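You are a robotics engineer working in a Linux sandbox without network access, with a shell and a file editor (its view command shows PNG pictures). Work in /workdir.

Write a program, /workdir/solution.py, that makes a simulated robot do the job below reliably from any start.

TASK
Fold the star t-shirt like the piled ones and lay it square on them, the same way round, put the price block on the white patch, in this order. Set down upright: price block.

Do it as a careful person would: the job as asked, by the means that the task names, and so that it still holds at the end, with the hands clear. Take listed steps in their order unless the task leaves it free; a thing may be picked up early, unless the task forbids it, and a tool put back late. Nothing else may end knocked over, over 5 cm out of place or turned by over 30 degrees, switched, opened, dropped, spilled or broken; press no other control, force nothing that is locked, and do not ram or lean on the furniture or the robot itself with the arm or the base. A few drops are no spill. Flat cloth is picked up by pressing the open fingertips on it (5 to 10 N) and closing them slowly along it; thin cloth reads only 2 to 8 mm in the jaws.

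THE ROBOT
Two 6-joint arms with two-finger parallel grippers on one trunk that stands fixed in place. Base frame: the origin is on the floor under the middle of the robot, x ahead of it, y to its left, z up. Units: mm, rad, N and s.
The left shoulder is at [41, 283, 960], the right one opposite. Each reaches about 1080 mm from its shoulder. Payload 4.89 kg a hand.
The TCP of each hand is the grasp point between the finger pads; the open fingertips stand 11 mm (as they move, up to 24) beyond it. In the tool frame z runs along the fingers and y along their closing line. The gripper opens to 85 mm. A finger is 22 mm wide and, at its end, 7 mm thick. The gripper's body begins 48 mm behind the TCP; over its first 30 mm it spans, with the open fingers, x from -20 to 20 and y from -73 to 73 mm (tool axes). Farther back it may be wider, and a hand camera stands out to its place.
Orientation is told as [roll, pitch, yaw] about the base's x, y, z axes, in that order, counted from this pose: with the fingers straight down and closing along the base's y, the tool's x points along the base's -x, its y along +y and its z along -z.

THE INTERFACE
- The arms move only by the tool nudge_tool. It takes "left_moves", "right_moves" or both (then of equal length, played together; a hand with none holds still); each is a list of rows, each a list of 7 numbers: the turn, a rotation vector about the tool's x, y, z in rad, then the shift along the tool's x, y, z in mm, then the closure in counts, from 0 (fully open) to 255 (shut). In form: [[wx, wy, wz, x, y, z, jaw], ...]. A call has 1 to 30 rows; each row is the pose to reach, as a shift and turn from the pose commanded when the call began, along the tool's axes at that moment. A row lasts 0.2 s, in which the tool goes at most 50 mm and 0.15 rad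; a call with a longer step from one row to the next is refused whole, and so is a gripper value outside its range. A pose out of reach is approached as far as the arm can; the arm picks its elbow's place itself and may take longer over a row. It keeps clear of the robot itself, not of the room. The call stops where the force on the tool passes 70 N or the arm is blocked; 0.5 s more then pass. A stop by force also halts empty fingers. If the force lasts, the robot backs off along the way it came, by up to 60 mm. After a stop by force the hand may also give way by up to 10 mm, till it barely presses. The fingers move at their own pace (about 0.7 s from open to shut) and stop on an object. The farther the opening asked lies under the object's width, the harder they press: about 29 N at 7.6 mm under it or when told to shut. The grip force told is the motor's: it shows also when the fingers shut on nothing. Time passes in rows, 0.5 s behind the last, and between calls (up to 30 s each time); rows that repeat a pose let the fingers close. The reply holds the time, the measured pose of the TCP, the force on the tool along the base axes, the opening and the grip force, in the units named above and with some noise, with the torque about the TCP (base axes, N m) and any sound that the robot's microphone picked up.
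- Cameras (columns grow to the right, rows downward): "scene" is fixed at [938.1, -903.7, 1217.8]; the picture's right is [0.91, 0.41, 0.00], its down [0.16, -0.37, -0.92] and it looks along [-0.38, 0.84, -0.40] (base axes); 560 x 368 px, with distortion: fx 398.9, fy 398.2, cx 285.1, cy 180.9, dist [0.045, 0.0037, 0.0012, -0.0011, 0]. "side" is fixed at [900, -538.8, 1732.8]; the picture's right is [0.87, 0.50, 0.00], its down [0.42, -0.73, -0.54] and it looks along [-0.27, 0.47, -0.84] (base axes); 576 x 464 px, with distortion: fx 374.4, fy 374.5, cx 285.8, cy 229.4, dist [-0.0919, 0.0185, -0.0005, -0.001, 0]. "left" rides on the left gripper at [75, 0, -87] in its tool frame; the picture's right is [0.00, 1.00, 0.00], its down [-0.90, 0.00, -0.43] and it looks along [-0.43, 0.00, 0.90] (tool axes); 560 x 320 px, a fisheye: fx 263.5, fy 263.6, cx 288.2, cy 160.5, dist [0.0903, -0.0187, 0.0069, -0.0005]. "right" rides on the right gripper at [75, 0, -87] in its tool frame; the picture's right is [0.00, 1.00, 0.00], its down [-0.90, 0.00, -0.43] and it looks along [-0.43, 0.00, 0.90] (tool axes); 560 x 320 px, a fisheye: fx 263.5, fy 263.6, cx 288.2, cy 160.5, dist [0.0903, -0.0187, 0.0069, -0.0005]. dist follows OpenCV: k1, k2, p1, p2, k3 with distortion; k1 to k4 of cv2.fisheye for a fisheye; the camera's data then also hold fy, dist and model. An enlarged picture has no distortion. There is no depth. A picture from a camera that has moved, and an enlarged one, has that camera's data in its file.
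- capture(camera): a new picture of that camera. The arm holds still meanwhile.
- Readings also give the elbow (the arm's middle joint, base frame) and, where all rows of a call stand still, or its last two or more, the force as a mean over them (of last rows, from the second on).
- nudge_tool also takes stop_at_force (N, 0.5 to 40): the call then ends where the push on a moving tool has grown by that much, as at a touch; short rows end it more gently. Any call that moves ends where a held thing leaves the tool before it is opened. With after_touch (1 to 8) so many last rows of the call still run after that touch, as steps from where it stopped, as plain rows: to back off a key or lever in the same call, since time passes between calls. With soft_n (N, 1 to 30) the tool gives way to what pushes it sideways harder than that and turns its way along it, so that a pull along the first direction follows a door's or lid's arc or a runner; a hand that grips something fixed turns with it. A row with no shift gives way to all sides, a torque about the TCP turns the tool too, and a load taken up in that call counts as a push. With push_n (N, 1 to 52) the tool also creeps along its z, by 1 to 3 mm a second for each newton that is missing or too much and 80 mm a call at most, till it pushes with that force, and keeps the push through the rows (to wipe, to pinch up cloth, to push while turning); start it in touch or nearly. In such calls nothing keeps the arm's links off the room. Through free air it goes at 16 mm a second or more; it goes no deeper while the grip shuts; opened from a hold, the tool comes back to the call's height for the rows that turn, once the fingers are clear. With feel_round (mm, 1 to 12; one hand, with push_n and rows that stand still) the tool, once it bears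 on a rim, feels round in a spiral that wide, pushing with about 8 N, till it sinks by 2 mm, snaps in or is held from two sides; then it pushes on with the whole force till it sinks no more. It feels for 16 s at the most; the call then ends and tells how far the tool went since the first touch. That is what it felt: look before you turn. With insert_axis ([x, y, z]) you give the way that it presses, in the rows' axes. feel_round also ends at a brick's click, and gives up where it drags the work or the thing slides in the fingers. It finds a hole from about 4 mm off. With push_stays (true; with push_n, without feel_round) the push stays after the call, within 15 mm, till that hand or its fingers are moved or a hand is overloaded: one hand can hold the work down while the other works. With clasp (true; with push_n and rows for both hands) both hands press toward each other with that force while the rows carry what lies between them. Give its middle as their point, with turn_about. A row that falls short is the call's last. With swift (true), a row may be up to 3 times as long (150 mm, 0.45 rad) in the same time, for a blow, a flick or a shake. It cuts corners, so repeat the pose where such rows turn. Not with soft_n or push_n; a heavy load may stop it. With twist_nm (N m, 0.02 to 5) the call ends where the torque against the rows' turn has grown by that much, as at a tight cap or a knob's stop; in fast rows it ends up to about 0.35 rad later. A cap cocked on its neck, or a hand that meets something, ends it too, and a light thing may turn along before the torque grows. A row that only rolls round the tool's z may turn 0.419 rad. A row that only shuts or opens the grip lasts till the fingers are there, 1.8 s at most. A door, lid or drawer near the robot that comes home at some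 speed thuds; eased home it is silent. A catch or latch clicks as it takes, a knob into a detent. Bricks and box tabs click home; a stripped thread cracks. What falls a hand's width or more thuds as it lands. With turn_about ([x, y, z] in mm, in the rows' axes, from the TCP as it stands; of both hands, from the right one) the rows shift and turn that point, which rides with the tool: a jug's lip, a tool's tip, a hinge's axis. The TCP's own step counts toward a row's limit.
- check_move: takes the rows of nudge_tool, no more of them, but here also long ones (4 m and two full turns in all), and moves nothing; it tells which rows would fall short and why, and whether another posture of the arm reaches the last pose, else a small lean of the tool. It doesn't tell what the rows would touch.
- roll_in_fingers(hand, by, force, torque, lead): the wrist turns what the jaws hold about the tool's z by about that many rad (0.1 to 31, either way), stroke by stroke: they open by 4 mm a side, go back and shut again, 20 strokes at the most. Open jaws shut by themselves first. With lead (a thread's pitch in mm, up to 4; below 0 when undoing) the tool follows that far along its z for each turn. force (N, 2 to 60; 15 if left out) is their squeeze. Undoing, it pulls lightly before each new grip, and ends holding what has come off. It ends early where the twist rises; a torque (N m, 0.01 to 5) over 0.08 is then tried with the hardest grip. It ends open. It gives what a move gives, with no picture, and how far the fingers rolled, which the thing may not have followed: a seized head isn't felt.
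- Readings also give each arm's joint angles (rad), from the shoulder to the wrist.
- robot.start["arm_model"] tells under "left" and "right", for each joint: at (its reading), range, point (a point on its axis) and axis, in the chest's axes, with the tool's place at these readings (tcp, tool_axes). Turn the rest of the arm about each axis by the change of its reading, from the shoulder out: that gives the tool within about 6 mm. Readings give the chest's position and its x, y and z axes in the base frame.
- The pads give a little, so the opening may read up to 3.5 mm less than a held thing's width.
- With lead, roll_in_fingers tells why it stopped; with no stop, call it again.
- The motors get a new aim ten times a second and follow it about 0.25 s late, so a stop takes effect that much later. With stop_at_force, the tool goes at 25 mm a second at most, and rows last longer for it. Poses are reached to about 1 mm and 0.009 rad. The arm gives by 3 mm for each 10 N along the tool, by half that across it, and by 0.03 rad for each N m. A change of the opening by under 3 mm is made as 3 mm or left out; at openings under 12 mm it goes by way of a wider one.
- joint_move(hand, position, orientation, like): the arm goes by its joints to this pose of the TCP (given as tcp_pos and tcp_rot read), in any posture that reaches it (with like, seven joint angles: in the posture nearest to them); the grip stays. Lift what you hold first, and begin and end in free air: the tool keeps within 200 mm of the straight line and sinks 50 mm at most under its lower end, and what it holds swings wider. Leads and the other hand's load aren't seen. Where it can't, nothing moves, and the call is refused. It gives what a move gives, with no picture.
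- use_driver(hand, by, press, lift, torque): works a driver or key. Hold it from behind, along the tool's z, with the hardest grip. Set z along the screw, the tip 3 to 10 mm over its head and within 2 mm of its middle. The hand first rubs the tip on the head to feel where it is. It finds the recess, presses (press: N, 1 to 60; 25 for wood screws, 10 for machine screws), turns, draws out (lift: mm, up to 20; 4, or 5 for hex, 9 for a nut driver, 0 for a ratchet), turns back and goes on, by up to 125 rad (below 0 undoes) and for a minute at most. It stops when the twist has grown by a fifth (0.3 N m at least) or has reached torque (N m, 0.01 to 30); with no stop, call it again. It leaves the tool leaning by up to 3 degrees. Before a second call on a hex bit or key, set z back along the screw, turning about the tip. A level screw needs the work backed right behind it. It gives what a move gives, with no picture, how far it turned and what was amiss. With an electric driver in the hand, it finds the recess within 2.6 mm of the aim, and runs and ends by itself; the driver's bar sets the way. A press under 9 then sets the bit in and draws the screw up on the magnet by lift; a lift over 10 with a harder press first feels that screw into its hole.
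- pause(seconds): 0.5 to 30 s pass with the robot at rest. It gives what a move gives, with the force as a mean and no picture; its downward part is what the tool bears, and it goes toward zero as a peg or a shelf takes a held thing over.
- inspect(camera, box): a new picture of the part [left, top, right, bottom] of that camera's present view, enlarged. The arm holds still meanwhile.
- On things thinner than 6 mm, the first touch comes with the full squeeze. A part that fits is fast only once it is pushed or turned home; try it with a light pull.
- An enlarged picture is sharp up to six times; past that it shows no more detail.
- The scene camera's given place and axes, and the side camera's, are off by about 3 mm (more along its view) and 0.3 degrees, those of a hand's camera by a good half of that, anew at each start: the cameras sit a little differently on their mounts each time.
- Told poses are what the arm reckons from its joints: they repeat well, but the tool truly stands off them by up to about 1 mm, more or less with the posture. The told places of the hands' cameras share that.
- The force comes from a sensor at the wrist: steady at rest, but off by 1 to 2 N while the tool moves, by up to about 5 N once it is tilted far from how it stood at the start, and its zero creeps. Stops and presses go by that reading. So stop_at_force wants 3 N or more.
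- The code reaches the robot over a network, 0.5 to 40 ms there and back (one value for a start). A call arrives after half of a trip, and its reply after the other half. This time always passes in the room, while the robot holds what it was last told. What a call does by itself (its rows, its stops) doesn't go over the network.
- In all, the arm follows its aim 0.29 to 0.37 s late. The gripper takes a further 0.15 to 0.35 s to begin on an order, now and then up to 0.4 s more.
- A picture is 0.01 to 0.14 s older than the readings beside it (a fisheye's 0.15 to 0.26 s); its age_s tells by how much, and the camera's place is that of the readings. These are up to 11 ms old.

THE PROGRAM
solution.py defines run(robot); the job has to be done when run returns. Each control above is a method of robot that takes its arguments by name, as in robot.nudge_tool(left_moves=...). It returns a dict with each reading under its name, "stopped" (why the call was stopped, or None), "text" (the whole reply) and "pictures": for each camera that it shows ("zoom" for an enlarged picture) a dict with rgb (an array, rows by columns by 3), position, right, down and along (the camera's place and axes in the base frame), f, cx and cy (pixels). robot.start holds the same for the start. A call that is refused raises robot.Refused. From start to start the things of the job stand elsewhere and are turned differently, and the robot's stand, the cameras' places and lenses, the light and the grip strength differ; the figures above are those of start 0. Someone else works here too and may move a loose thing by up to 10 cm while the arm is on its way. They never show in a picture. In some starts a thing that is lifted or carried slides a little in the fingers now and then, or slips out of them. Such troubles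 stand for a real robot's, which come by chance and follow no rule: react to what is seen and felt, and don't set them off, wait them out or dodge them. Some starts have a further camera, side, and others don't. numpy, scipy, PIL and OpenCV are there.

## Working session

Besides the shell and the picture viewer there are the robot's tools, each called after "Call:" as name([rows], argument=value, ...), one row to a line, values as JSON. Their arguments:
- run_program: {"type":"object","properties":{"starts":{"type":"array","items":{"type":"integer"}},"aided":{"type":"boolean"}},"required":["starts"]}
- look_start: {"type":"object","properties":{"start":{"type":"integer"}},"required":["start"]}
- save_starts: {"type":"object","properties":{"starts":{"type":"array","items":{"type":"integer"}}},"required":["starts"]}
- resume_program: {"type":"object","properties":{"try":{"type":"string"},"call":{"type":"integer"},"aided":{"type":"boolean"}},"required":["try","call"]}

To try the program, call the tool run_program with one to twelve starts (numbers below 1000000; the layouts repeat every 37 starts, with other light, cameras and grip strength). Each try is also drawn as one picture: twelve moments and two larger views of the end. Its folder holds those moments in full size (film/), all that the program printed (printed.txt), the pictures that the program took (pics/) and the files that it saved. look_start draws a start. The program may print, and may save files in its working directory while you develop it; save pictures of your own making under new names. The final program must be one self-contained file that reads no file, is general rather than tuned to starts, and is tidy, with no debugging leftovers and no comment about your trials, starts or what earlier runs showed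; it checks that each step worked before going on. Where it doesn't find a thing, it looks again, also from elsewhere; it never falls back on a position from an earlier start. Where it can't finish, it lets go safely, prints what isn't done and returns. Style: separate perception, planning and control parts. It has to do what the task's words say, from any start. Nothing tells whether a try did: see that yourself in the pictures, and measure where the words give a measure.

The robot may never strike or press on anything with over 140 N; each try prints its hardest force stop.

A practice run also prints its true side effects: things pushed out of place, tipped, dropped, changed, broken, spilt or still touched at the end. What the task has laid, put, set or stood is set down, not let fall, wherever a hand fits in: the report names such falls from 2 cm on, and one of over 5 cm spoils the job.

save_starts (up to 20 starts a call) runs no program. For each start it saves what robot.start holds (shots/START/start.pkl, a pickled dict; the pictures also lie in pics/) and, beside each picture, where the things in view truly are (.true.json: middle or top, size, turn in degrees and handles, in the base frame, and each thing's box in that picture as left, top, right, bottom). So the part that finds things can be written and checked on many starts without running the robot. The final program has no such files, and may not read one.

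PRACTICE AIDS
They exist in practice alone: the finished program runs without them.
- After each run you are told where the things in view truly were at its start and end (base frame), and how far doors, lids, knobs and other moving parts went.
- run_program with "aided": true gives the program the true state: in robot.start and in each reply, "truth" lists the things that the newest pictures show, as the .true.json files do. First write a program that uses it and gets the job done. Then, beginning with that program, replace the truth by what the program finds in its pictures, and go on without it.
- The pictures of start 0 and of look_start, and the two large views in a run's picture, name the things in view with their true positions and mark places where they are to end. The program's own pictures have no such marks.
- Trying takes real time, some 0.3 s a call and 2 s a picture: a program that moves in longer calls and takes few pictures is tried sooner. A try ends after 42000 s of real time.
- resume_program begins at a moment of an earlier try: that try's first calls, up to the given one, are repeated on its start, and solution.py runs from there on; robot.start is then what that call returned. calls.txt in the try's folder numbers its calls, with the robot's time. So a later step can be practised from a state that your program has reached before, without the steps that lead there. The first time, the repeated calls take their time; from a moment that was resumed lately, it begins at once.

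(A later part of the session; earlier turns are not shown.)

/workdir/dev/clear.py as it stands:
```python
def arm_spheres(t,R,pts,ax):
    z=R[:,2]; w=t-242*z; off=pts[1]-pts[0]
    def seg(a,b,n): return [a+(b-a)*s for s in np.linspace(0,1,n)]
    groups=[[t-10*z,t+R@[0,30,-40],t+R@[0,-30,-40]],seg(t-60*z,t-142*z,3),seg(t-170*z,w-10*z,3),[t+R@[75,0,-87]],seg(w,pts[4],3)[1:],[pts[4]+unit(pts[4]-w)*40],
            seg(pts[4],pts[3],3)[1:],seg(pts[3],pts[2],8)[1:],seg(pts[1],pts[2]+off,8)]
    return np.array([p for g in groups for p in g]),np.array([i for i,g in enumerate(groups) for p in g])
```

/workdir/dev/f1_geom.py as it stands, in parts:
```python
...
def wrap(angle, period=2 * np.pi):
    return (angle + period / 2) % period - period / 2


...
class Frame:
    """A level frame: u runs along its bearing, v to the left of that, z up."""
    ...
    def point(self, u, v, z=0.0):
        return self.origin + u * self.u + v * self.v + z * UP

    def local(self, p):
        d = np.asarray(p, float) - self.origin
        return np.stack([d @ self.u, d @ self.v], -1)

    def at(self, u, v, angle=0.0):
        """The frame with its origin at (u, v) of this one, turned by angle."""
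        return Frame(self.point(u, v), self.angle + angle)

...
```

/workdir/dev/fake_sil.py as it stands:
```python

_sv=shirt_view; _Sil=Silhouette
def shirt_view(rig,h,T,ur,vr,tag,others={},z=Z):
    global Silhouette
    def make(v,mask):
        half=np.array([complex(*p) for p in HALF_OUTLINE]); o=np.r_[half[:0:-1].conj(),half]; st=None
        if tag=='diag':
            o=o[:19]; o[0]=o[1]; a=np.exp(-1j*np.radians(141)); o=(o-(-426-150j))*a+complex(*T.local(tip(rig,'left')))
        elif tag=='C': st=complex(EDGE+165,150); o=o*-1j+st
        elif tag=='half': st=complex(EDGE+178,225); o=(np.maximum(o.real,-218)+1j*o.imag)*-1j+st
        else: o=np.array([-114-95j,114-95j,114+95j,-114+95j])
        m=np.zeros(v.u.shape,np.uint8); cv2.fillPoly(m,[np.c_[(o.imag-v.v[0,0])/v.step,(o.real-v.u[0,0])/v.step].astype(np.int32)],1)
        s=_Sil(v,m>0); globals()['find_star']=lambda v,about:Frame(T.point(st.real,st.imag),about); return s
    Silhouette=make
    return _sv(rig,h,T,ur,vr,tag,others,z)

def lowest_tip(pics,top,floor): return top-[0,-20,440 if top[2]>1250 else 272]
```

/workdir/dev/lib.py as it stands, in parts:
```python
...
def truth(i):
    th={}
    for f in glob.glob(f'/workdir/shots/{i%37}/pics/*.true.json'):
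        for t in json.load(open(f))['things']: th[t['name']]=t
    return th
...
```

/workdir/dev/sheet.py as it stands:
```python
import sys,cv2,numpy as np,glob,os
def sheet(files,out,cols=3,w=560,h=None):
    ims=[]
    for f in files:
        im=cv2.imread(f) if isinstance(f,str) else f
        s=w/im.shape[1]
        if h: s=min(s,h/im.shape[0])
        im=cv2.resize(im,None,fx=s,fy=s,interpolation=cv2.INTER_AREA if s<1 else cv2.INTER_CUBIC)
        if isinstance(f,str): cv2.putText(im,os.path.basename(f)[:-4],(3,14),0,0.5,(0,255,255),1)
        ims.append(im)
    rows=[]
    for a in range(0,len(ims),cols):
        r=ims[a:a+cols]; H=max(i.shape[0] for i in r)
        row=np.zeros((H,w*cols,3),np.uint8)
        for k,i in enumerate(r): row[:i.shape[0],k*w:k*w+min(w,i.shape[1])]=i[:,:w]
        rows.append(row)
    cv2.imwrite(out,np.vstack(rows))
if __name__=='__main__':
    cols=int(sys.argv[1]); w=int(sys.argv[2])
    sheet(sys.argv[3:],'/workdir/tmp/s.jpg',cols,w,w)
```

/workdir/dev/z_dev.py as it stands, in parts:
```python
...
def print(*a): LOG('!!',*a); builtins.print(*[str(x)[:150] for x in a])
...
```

View /workdir/tmp/s.jpg

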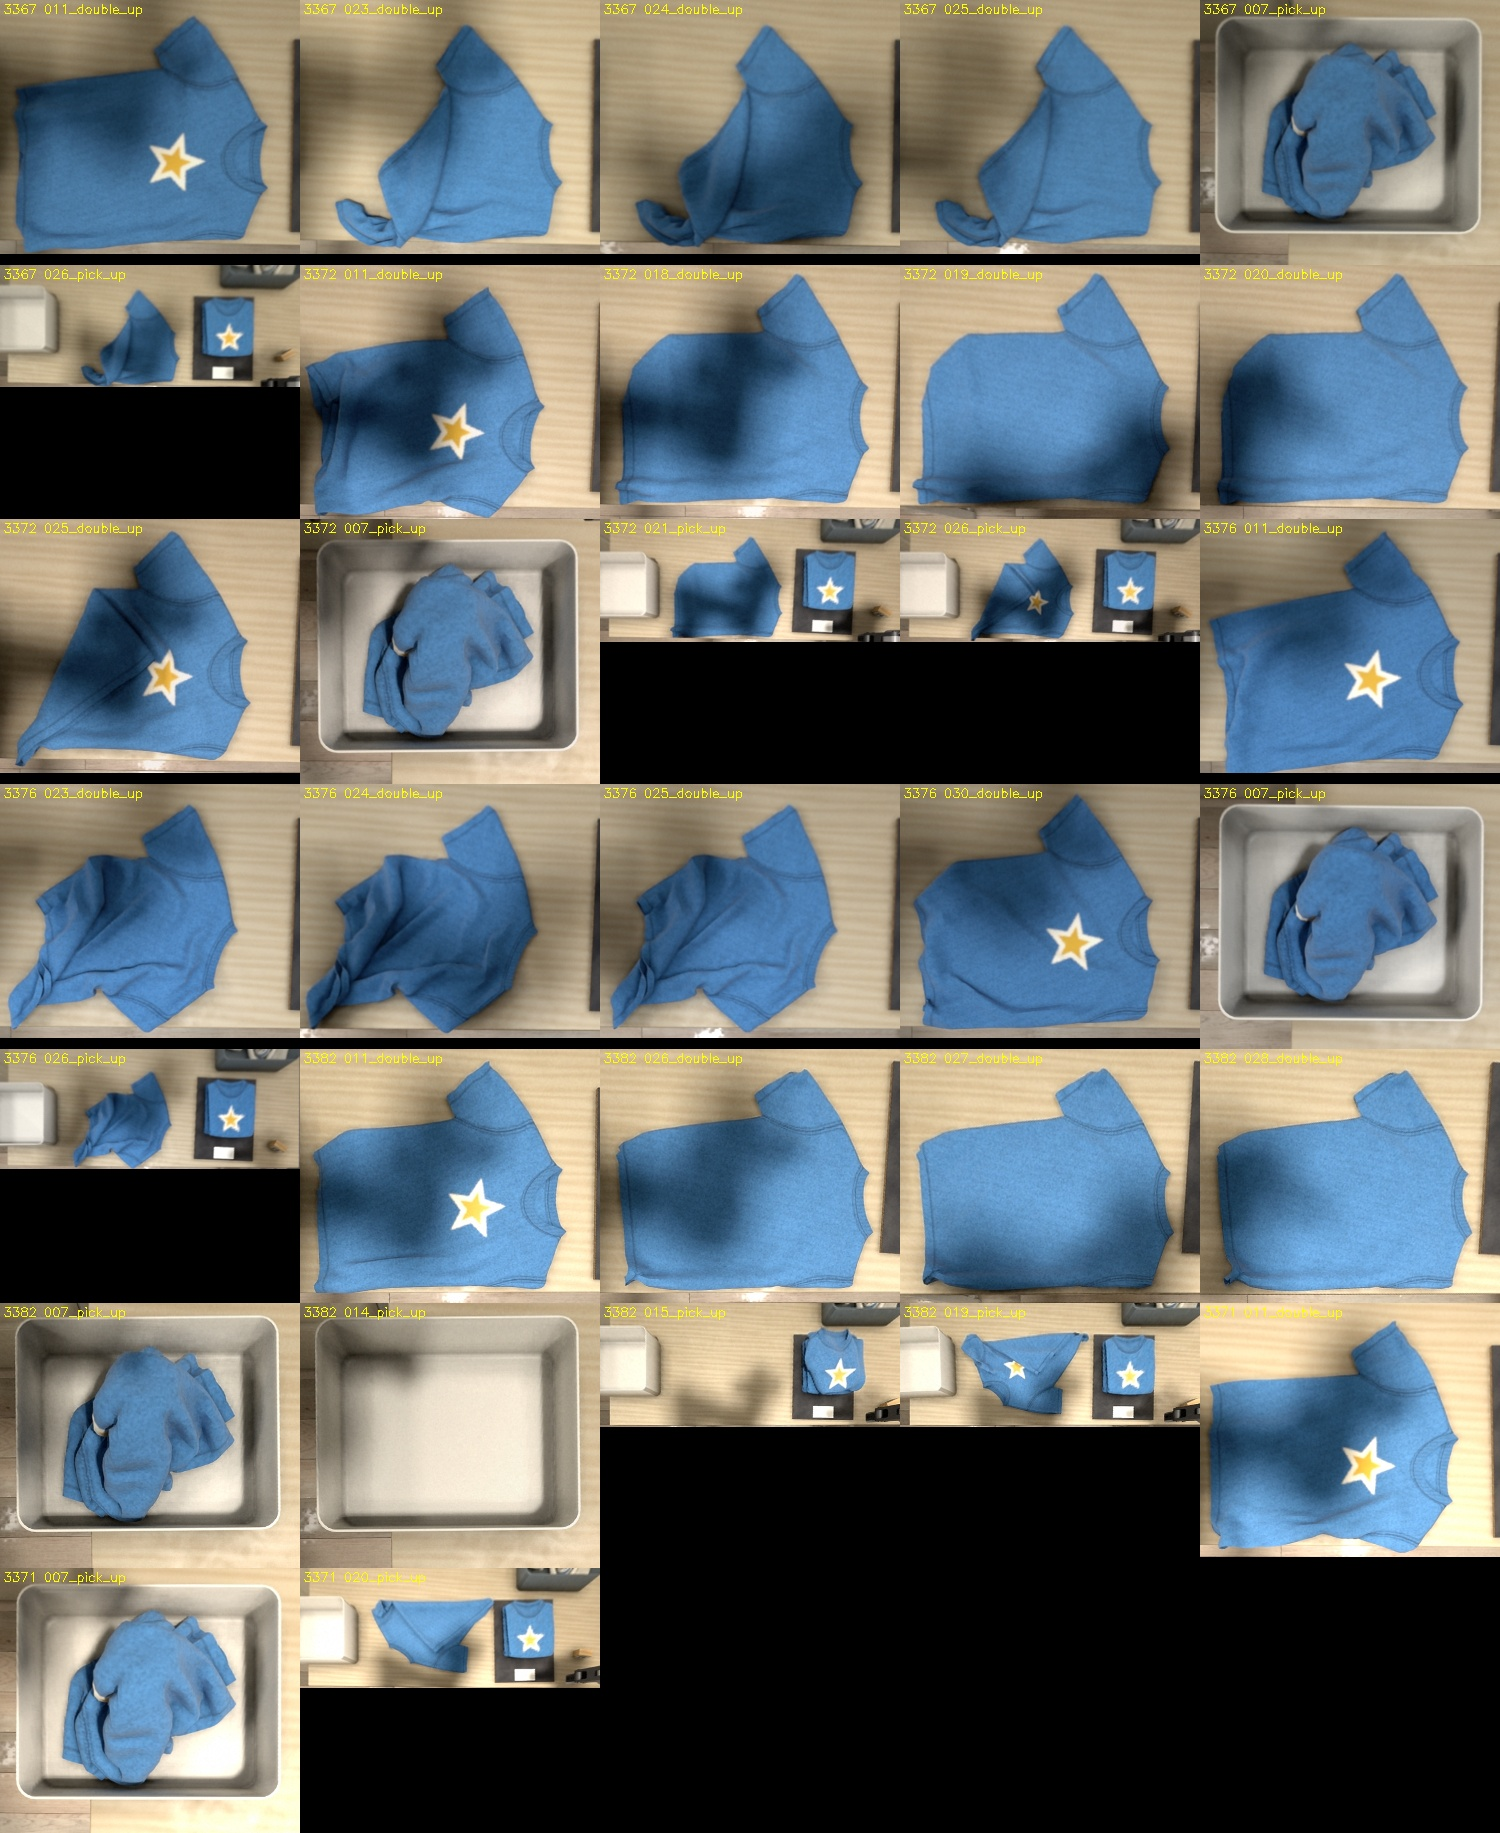

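```bash
cd /workdir/runs; grep -B8 -m1 "out of reach" 021_start3372/log.txt | cut -c1-420; echo; grep -B6 -A3 -m1 "out of reach" 021_start3382/log.txt | cut -c1-420; echo; grep -B2 -m1 "anew" 021_start3370/log.txt | cut -c1-300;  grep -B2 "anew.*blocked" 021_start3371/log.txt | cut -c1-300; grep -h "check" 021_*/log.txt | cut -c1-170 | sort | uniq | head -12
```

```text
seek the star [([777, 4, 742], -91.3), '']
flat hem -409.95 [array([-213.        ,  140.36600617]), array([-213.        , -109.91849042])]
   t=117.3 r=1112 n=10 l:[923, 213, 837] F[0.5, 0.1, -0.4] gap 32.5 r:[672, 219, 832] F[-0.3, -0.1, 0.8] gap 31.6  
   t=119.3 r=1133 n=3 l:[923, 213, 767] F[0.5, -0.6, 2.1] gap 32.5 r:[672, 219, 766] F[-1.2, -0.6, 9.8] gap 32.0  
   t=123.5 r=1208 n=9 l:[923, 213, 768] F[0.5, -1.4, 6.8] gap 4.1 r:[673, 219, 768] F[-1.0, -0.8, 7.3] gap 4.4  
pinch True {'left': 0.0, 'right': 0.0}
   check left hand would fall short: row 9 (row 9: the arm would meet the other arm; short by 35.0 mm and 0.087 rad; another posture of the arm reaches the last pose)
tilts {'left': 0.1, 'right': 0.0}
   t=127.4 r=1278 n=17 l:[931, 101, 1010] F[0.8, -0.5, -0.9] gap 4.1 r:[684, 90, 1013] F[-0.2, -0.2, -0.3] gap 4.1  and out of reach, approached as far as the arm can: row 9 (row 9: the arm would meet the other arm; short by 12.0 mm and 0.035 rad)

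tilts {'left': 0.3, 'right': 0.3}
   t=164.4 r=1725 n=12 l:[840, 202, 1143] F[0.7, -2.5, -0.6] gap 2.2 r:[830, 18, 1142] F[-0.3, 1.4, -0.4] gap 4.0  
tilts {'left': 0.97, 'right': 0.3}
   t=170.4 r=1823 n=24 l:[763, -283, 1165] F[5.1, -1.5, -1.1] gap 2.2 r:[948, -293, 1171] F[-4.6, 0.0, 0.6] gap 3.6  
   t=173.3 r=1862 n=11 l:[764, -103, 974] F[3.1, -0.6, -0.6] gap 2.2 r:[949, -125, 974] F[-3.4, -0.4, 0.2] gap 3.6  
   t=176.3 r=1909 n=11 l:[764, -332, 826] F[2.9, -0.8, 0.3] gap 2.2 r:[954, -326, 833] F[-2.8, 0.1, -0.3] gap 3.6  
   t=179.2 r=1943 n=9 l:[735, -326, 902] F[1.6, -2.4, -0.5] gap 25.9 r:[954, -336, 940] F[-1.1, -0.6, -0.3] gap 25.6  and out of reach, approached as far as the arm can: row 8 (row 8: the arm would meet the other arm; short by 18.0 mm and 0.0 rad)
right_tcp_pos: [953.8, -335.6, 940.0]
right_tcp_rot: [0.288, -0.115, 0.166]
right_wrist_force: [-1.1, -0.6, -0.3]

TIP 2 [18.2, -1.8, -4.8] 478 [312.2, 478.2, 469.2, 18.2]
   t=75.5 r=615 n=12 l:[808, 29, 840] F[1.2, -0.9, 1.0] gap 80.3 stopped in row 7 (left hand): the arm was blocked; the commanded pose is now the measured  
!! The shirt is taken up anew: a move ended early: stopped in row 7 (left hand): the arm was blocked; the commanded pose is now the measured one.
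TIP 3 [44.6, -57.8, -0.4] 481 [253.6, 70.6, 378.6, 477.6]
   t=294.8 r=3119 n=12 r:[820, 41, 838] F[-2.4, 1.0, 0.0] gap 80.4 stopped in row 7 (right hand): the arm was blocked; the commanded pose is now the measured 
!! The shirt is taken up anew: a move ended early: stopped in row 7 (right hand): the arm was blocked; the commanded pose is now the measured one.
--
TIP 3 [42.0, -62.3, -3.4] 485 [254.6, 71.6, 378.6, 478.6]
   t=309.7 r=3234 n=12 r:[809, 34, 845] F[-1.3, 1.2, 0.1] gap 80.4 stopped in row 7 (right hand): the arm was blocked; the commanded pose is now the measured 
!! The shirt is taken up anew: a move ended early: stopped in row 7 (right hand): the arm was blocked; the commanded pose is now the measured one.
   check left hand would fall short: row 13, 14, 15, 16, 17, 18, 19 (row 13: the arm would meet the other arm; short by 10.0 mm and 0.052 rad; another posture of the arm
   check left hand would fall short: row 8 (row 8: the arm would meet the other arm; short by 29.0 mm and 0.087 rad; another posture of the arm reaches the last pose)
   check left hand would fall short: row 8 (row 8: the arm would meet the other arm; short by 30.0 mm and 0.087 rad; another posture of the arm reaches the last pose)
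   check left hand would fall short: row 8 (row 8: the arm would meet the other arm; short by 31.0 mm and 0.087 rad; another posture of the arm reaches the last pose)
   check left hand would fall short: row 9 (row 9: the arm would meet the other arm; short by 35.0 mm and 0.087 rad; another posture of the arm reaches the last pose)
   check right hand would fall short: row 11, 12 (row 11: the arm would meet the other arm; short by 25.0 mm and 0.0 rad; another posture of the arm reaches the last pos
   check right hand would fall short: row 14, 15 (row 14: the arm would meet the other arm; short by 25.0 mm and 0.0 rad; another posture of the arm reaches the last pos
   check right hand would fall short: row 15, 16 (row 15: the arm would meet the other arm; short by 25.0 mm and 0.0 rad; another posture of the arm reaches the last pos
```

```bash
cd /workdir/dev; cat fake.py; cat x2.py
```

```text
"""kinematic stub: runs solution.py without cloth, to catch code errors and unreachable rows"""
import sys,os,pickle,numpy as np,json,glob
from scipy.spatial.transform import Rotation
FD=np.diag([-1.,1,-1])
class Refused(Exception): pass
exec(open('/workdir/dev/p1_geom.py').read()); exec(open('/workdir/dev/clear.py').read())
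RAD=np.array([16,21,19,3,57,49,25,44,88.])
def clearance(kin,pose):
    S=[]
    for h in kin:
        q=kin[h].solve(*pose[h])
        if q is None: return 999
        S.append(arm_spheres(*kin[h].forward(q)))
    r=RAD[S[0][1]]; return (np.linalg.norm(S[0][0][:,None]-S[1][0][None],axis=2)-r[:,None]-r[None]).min()
class Fake:
    Refused=Refused
    def __init__(s,i,ns):
        s.start=pickle.load(open(f'/workdir/shots/{i%37}/start.pkl','rb')); s.st={k:v for k,v in s.start.items() if k not in('pictures','arm_model')}
        s.ns=ns; s.st['stopped']=None
        s.kin={h:ns['Kinematics'](s.start['arm_model'][h],np.array(s.start['chest position'])) for h in('left','right')}
        s.pose={h:(np.array(s.st[h+'_tcp_pos'],float),Rotation.from_euler('xyz',s.st[h+'_tcp_rot']).as_matrix()@FD) for h in s.kin}
        s.bad=[]; s.hook=None
    def low(s,moves):
        n=max(len(m) for m in moves.values() if m); out=[]
        for k in range(n):
            out.append(clearance(s.kin,{h:(p+R@np.array(moves[h][k][3:6]),R@Rotation.from_rotvec(moves[h][k][:3]).as_matrix()) if moves[h] else (p,R) for h,(p,R) in s.pose.items()}))
        return min(out)
    def check_move(s,left_moves=None,right_moves=None):
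        c=s.low({'left':left_moves,'right':right_moves}); return {'text':'every row is in reach' if c>10 else f'short {c:.0f}'}
    def nudge_tool(s,left_moves=None,right_moves=None,swift=False,**o):
        c=s.low({'left':left_moves,'right':right_moves})
        if c<15: s.bad.append((round(s.st['t'],1),'near',round(c)))
        for h,m in(('left',left_moves),('right',right_moves)):
            if m is None: continue
            assert 1<=len(m)<=30
            p0,R0=s.pose[h]; pp,Rp=p0,R0
            if 'stop_at_force' in o: m=m[:max(1,len(m)//2)]
            for r in m:
                p=p0+R0@np.array(r[3:6]); R=R0@Rotation.from_rotvec(r[:3]).as_matrix()
                rv=Rotation.from_matrix(Rp.T@R).as_rotvec(); a=np.linalg.norm(rv); k=3 if swift else 1
                roll=np.linalg.norm(rv[:2])<1e-3 and np.linalg.norm(p-pp)<1e-3
                assert np.linalg.norm(p-pp)<=50*k+1e-6 and a<=(0.419 if roll else 0.15*k)+1e-6,(h,np.linalg.norm(p-pp),a)
                if s.kin[h].solve(p,R) is None: s.bad.append((round(s.st['t'],1),h,p.round().tolist()))
                pp,Rp=p,R
            s.pose[h]=(p,R); s.st[h+'_tcp_pos']=p.tolist(); s.st[h+'_tcp_rot']=Rotation.from_matrix(R@FD).as_euler('xyz').tolist()
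            s.st[h+'_finger_gap']=max(2.5,85*(1-r[6]/255)); n=len(m)
        s.st['t']=round(s.st['t']+0.2*n+0.5,1); return dict(s.st)
    def pic(s,camera):
        p=dict(s.start['pictures'].get(camera) or s.start['pictures']['scene'])
        if camera in s.pose:
            q,R=s.pose[camera]; p.update(position=q+R@[75,0,-87],right=R@[0,1,0],down=R@[-.9,0,-.43],along=R@[-.43,0,.9])
        return p
    def capture(s,camera):
        if s.hook: s.st['truth']=s.hook(s)
        return dict(s.st,pictures={camera:s.pic(camera)})
    def inspect(s,camera,box): return dict(s.st,pictures={'zoom':s.pic(camera)})
    def pause(s,seconds): s.st['t']+=seconds; return dict(s.st)
def hook(s):
    th,T=s.ns['setup'](None); E=s.ns['EDGE']; s.n=getattr(s,'n',0)
    held=[h for h in s.pose if s.st[h+'_finger_gap']<5]
    hi=[h for h in held if s.pose[h][0][2]>1150]
    neck=T.point(E+400,325,741); cs=[T.point(a,325+b,750).tolist() for a in(E-26,E+200) for b in(-95,95)]
    if len(hi)==1:
        p=s.pose[hi[0]][0]; L=p[2]-740-180 if p[2]<1250 else 450
        oc=[p-[0,30,L-50],p-[0,-30,L-60],p-[10,10,L-20],p-[0,0,L]]
    elif held==['right']: p=s.pose['right'][0]; oc=[p,p,at_h(p+[269,340,0]),at_h(p)]
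    else: oc=[T.point(E,325+159,741),T.point(E,325-159,741),T.point(E+295,547,741),T.point(E+295,103,741)]
    return [dict(name='star',own_corners=[list(x) for x in oc],neck=list(neck),lies_open=1,top_z=750.,corners=cs)]
def at_h(p): return np.array([p[0],p[1],741])
if __name__=='__main__':
    for i in map(int,sys.argv[1:]):
        d=f'/workdir/tmp/fake/x_start{i}'; os.makedirs(d,exist_ok=True); os.chdir(d)
        ns={}; exec(compile(open('/workdir/solution.py').read(),'solution.py','exec'),ns)
        ns['SAVE']=lambda *a,**k:None
        exec(open('/workdir/dev/fake_sil.py').read(),ns)
        r=Fake(i,ns); r.hook=hook; ns['run'](r)
        log=open('log.txt').read()
        print(i,'t',r.st['t'],'bad',len(r.bad),r.bad[:3],log[log.index('File')-20:][-400:] if 'File' in log else '')

def EXPERIMENT():
    global _run
    def _run(robot):
        job=Job(robot); rig=job.rig; site=job.site; job.survey()
        B=site.table.under(site.patch.origin,site.pile.angle-site.table.angle).at(140,0)
        for hand,v0,v1 in(('right',-150,-131+80),('left',230,131)):
            d=B.angle-SIDE[hand]*np.pi/2
            tilt=least_tilt(job.arms[hand],B.point(0,v1,3),d,0.15); rot=tool_frame(d,tilt)
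            P=lambda v,z:B.point(0,v,z+11*abs(rot[2,0]))-rot[:,2]*11
            LOG('tilt',tilt)
            rig.move({hand:[(P(v0,120),rot,85),(P(v0,25),)],OTHER[hand]:[parking(job.arms,site.table,OTHER[hand])]})
            LOG(rig.move({hand:[(P(v0,2),)]},stop_at_force=5))
            for s in(0.25,0.5,0.75,1):
                if rig.move({hand:[(P(v0+s*(v1-v0),2),)]},stop_at_force=25): break
            rig.move({hand:[(P(v1+10*SIDE[hand],10),),(P(v1+20*SIDE[hand],120),)]})
            site.patch=job.seek("the white patch", find_patch, "right", site.patch, (-80, 80), (-130, 130), 0, 1.0)
            LOG([(t['name'],t.get('centre',t.get('top')),t.get('yaw')) for t in rig.TRUTH])
```

```bash
cd /workdir/runs; ls -d 01[5-9]* | tr '\n' ' '; echo; for d in 016_* 017_*; do echo -n "$d: "; grep -B2 -m1 "PINCH gaps" $d/log.txt | grep -o "l:\[[^]]*\] F\[[^]]*\] gap [0-9.]*" | tr '\n' ' '; grep -m1 "^half" $d/log.txt | cut -c1-60; done; for d in 019_*; do  awk '/^half waist/{c++} c==1{print; n++} n>=11{exit}' $d/log.txt | grep -E "n=9|n=12|half" | cut -c1-90; done
```

```text
015_start0 015_start2 015_start31 016_start2444 016_start2488 016_start2533 016_start2557 016_start2601 016_start2650 016_start2669 016_start2714 016_start2763 016_start2782 016_start2828 016_start2875 017_start2888 017_start2932 017_start2977 017_start3001 017_start3045 017_start3094 017_start3113 017_start3158 017_start3207 017_start3226 017_start3272 017_start3319 018_start3330 018_start3332 018_start3333 018_start3334 018_start3335 018_start3336 018_start3337 018_start3339 018_start3340 018_start3341 018_start3344 018_start3351 019_start3330 019_start3332 019_start3339 019_start3344 
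016_start2444: half [[293, 243], [-20, 226], [-27, 324], [313, 351], [127, 
016_start2488: half [[268, 240], [-27, 242], [-18, 317], [300, 354], [110, 
016_start2533: half [[270, 257], [-31, 257], [-57, 327], [306, 355], [114, 
016_start2557: half [[294, 242], [-13, 242], [18, 333], [305, 366], [126, 2
016_start2601: half [[272, 239], [-27, 259], [-45, 323], [293, 364], [116, 
016_start2650: 016_start2669: half [[292, 268], [19, 226], [46, 345], [301, 311], [121, 26
016_start2714: half [[276, 234], [1, 268], [4, 320], [297, 350], [102, 254]
016_start2763: half [[287, 244], [-21, 261], [-11, 308], [299, 358], [121, 
016_start2782: 016_start2828: half [[264, 237], [-4, 250], [31, 320], [300, 370], [137, 25
016_start2875: half [[281, 238], [-14, 222], [-22, 330], [295, 370], [130, 
017_start2888: l:[682, 243, 796] F[-1.1, 0.4, 0.8] gap 2.7 half [[276, 252], [8, 291], [-35, 296], [298, 345], [126, 23
017_start2932: 017_start2977: l:[626, 325, 796] F[-0.1, 0.5, -0.1] gap 3.2 half [[263, 257], [-15, 293], [-25, 295], [282, 345], [118, 
017_start3001: l:[733, 168, 796] F[-0.1, 0.3, -0.5] gap 2.8 half [[281, 251], [-14, 285], [-22, 318], [298, 351], [126, 
017_start3045: 017_start3094: l:[586, 268, 797] F[-0.6, -0.3, 0.7] gap 3.2 half [[271, 255], [-12, 252], [13, 330], [322, 339], [119, 2
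017_start3113: l:[739, 242, 797] F[-0.5, -0.5, 0.4] gap 3.2 half [[276, 260], [-25, 252], [36, 324], [289, 341], [116, 2
017_start3158: l:[728, 273, 797] F[1.0, -0.9, 0.7] gap 2.4 half [[266, 254], [-35, 297], [-39, 310], [291, 351], [112, 
017_start3207: 017_start3226: l:[679, 306, 796] F[0.5, 0.3, -0.2] gap 2.3 half [[271, 250], [6, 284], [-44, 309], [296, 367], [121, 24
017_start3272: l:[634, 220, 797] F[0.8, 0.0, -0.4] gap 1.9 half [[277, 253], [-10, 279], [-24, 306], [294, 353], [121, 
017_start3319: l:[740, 191, 795] F[0.3, 1.1, -1.7] gap 4.4 half [[280, 245], [-29, 251], [-13, 321], [286, 344], [116, 
half waist [-3.2, -217.6] top 4.12 end 2.63 b -194.19 209.0
   t=153.5 r=1274 n=9 l:[684, 229, 769] F[0.1, 0.0, 7.5] gap 5.6 r:[682, 52, 767] F[0.0, -
   t=156.8 r=1312 n=12 l:[794, 234, 1142] F[-1.3, -0.3, -2.3] gap 2.0 r:[789, 49, 1145] F[
half waist [-2.5, -215.1] top 13.2 end 8.21 b -168.34 196.39
   t=147.7 r=1268 n=12 l:[689, 302, 929] F[-0.1, 0.0, -0.7] gap 34.3  
   t=155.2 r=1314 n=9 l:[688, 241, 768] F[1.9, 0.8, 7.8] gap 5.2 r:[686, 67, 768] F[-0.2, 
   t=158.4 r=1352 n=12 l:[800, 242, 1142] F[-0.3, -1.1, -1.6] gap 4.9 r:[792, 61, 1142] F[
half waist [-0.4, -215.5] top 9.36 end -2.95 b -178.9 181.47
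   t=354.8 r=3025 n=9 l:[611, 106, 768] F[-1.3, -1.1, 5.7] gap 6.4 r:[594, -70, 767] F[1.7
   t=358.0 r=3055 n=12 l:[719, 97, 1146] F[0.1, -2.0, -0.3] gap 2.4 r:[705, -82, 1145] F[0
half waist [-2.0, -219.4] top 0.43 end -13.94 b -190.2 211.59
   t=153.9 r=1219 n=12 l:[777, 250, 929] F[-1.8, 0.1, 0.2] gap 34.0  
   t=160.1 r=1267 n=9 l:[777, 190, 770] F[-2.5, -0.1, 6.5] gap 4.8 r:[775, 12, 768] F[1.0,
   t=163.6 r=1306 n=12 l:[884, 193, 1142] F[-1.5, -2.7, 0.1] gap 4.0 r:[878, 4, 1140] F[0.
```

```bash
cd /workdir; cat > tmp/t_lay.py <<'E'
import sys; sys.path.insert(0,'/workdir/dev')
from lib import *
th=truth(0); print({k:(v.get('size'),v.get('centre',v.get('top'))) for k,v in th.items()})
for i in range(37):
    th=truth(i); pa=th['white patch']; B=Frame(pa['top'],np.radians(pa['yaw']+90)); A=np.pi/4 if abs(B.angle)>0.5 else 0
    T=Frame([*pa['top'][:2],740],A).at(-60,0); P=B.at(169,-5)
    e=P.point(-92,-88); L=np.array([60,420,0]); R=np.array([60,-420,0])
    b=th['price block']; bd=[v for k,v in th.items() if 'board' in k or 'mat' in k]
    print(i,'T',T.origin[:2].round(),'ang',round(np.degrees(B.angle-A)),'rL',round(np.linalg.norm((e-L)[:2])),'Lb',T.local(L).round(),'Rb',T.local(R).round(),'block',B.local(b['centre']).round(),round(wrap(b['yaw']-pa['yaw'],180)),[B.local(x.get('centre',x.get('top'))).round() for x in bd])
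E
python3 tmp/t_lay.py
```

```text
{'blue star t-shirt': (None, [835.0, 458.0, 778.0]), 'price block': ([52.0, 26.0, 30.0], [723.0, -442.0, 755.0]), 'white patch': ([80.0, 45.0], [652.0, -204.0, 748.0]), 'folded blue t-shirt': ([189.0, 229.0, 21.0], [835.0, -205.0, 758.0]), 'black stall board': ([240.0, 335.0, 8.0], [790.0, -204.0, 744.0])}
0 T [ 592. -204.] ang 0 rL 981 Lb [-532.  624.] Rb [-532. -216.] block [  71. -238.] 33 [array([138.,   0.])]
1 T [ 688. -326.] ang 1 rL 1135 Lb [-628.  746.] Rb [-628.  -94.] block [  82. -186.] -1 [array([138.,   1.])]
2 T [ 594. -197.] ang -2 rL 977 Lb [-534.  617.] Rb [-534. -223.] block [  66. -229.] 35 [array([138.,  -1.])]
3 T [ 596. -275.] ang 2 rL 1036 Lb [-536.  695.] Rb [-536. -145.] block [  38. -188.] 4 [array([137.,   0.])]
4 T [ 639. -272.] ang 1 rL 1063 Lb [-579.  692.] Rb [-579. -148.] block [  81. -226.] -7 [array([137.,   2.])]
5 T [ 645. -199.] ang -2 rL 1014 Lb [-585.  619.] Rb [-585. -221.] block [  67. -228.] -26 [array([137.,  -0.])]
6 T [ 540. -208.] ang -2 rL 949 Lb [-480.  628.] Rb [-480. -212.] block [  63. -199.] 3 [array([137.,  -0.])]
7 T [ 594. -140.] ang 1 rL 937 Lb [-534.  560.] Rb [-534. -280.] block [  65. -208.] 2 [array([137.,   1.])]
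8 T [554. 275.] ang 1 rL 666 Lb [-246.  452.] Rb [-840. -142.] block [ 109. -259.] -23 [array([137.,  -1.])]
9 T [ 498. -324.] ang -2 rL 1016 Lb [-438.  744.] Rb [-438.  -96.] block [  35. -211.] -30 [array([137.,   1.])]
10 T [ 549. -213.] ang 1 rL 959 Lb [-489.  633.] Rb [-489. -207.] block [  18. -207.] -32 [array([138.,   1.])]
11 T [ 502. -170.] ang 0 rL 895 Lb [-442.  590.] Rb [-442. -250.] block [  69. -218.] -12 [array([137.,   0.])]
12 T [600. 117.] ang -1 rL 784 Lb [-540.  303.] Rb [-540. -537.] block [  98. -216.] -18 []
13 T [ 652. -170.] ang 0 rL 999 Lb [-592.  590.] Rb [-592. -250.] block [  60. -190.] 9 [array([137.,   0.])]
14 T [ 700. -289.] ang 3 rL 1117 Lb [-640.  709.] Rb [-640. -131.] block [  73. -190.] 21 []
15 T [ 639. -240.] ang -1 rL 1039 Lb [-579.  660.] Rb [-579. -180.] block [  32. -255.] 25 []
16 T [ 546. -222.] ang 5 rL 963 Lb [-486.  642.] Rb [-486. -198.] block [  72. -199.] 2 [array([137.,  -2.])]
17 T [ 545. -115.] ang -4 rL 883 Lb [-485.  535.] Rb [-485. -305.] block [  97. -178.] 30 [array([137.,   1.])]
18 T [ 701. -102.] ang 0 rL 992 Lb [-641.  522.] Rb [-641. -318.] block [  48. -220.] 6 []
19 T [ 649. -140.] ang 0 rL 976 Lb [-589.  560.] Rb [-589. -280.] block [  73. -223.] 12 [array([137.,   1.])]
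20 T [ 646. -277.] ang 4 rL 1071 Lb [-586.  697.] Rb [-586. -143.] block [  27. -210.] -15 []
21 T [ 646. -330.] ang 1 rL 1111 Lb [-586.  750.] Rb [-586.  -90.] block [  86. -172.] -10 [array([137.,  -0.])]
22 T [ 648. -260.] ang 0 rL 1060 Lb [-588.  680.] Rb [-588. -160.] block [  47. -211.] 19 [array([137.,   0.])]
23 T [ 498. -173.] ang -1 rL 895 Lb [-438.  593.] Rb [-438. -247.] block [  72. -221.] 19 [array([138.,   0.])]
24 T [ 652. -270.] ang 0 rL 1070 Lb [-592.  690.] Rb [-592. -150.] block [  67. -176.] 9 [array([137.,   0.])]
25 T [ 594. -236.] ang -3 rL 1005 Lb [-534.  656.] Rb [-534. -184.] block [ 123. -236.] -10 [array([138.,   1.])]
26 T [ 649. -247.] ang 1 rL 1051 Lb [-589.  667.] Rb [-589. -173.] block [  79. -229.] 14 [array([137.,  -0.])]
27 T [ 545. -251.] ang 3 rL 985 Lb [-485.  671.] Rb [-485. -169.] block [  59. -217.] 30 [array([137.,   1.])]
28 T [447.  36.] ang 4 rL 710 Lb [-387.  384.] Rb [-387. -456.] block [  75. -216.] 17 [array([137.,   0.])]
29 T [ 693. -237.] ang 0 rL 1075 Lb [-633.  657.] Rb [-633. -183.] block [  53. -213.] 33 [array([137.,  -1.])]
30 T [ 552. -320.] ang 0 rL 1044 Lb [-492.  740.] Rb [-492. -100.] block [  51. -186.] -8 [array([137.,   0.])]
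31 T [ 547. -273.] ang -3 rL 1004 Lb [-487.  693.] Rb [-487. -147.] block [  84. -186.] -14 [array([137.,   0.])]
32 T [550. 215.] ang 0 rL 675 Lb [-201.  491.] Rb [-795. -103.] block [  90. -207.] -6 [array([138.,  -1.])]
33 T [ 543. -181.] ang -1 rL 931 Lb [-483.  601.] Rb [-483. -239.] block [  35. -170.] 11 [array([138.,  -2.])]
34 T [ 702. -220.] ang 0 rL 1070 Lb [-642.  640.] Rb [-642. -200.] block [  14. -197.] -1 []
35 T [ 594. -140.] ang -1 rL 936 Lb [-534.  560.] Rb [-534. -280.] block [ 107. -203.] 38 [array([137.,   1.])]
36 T [ 694. -241.] ang 0 rL 1078 Lb [-634.  661.] Rb [-634. -179.] block [  73. -169.] 7 []
```

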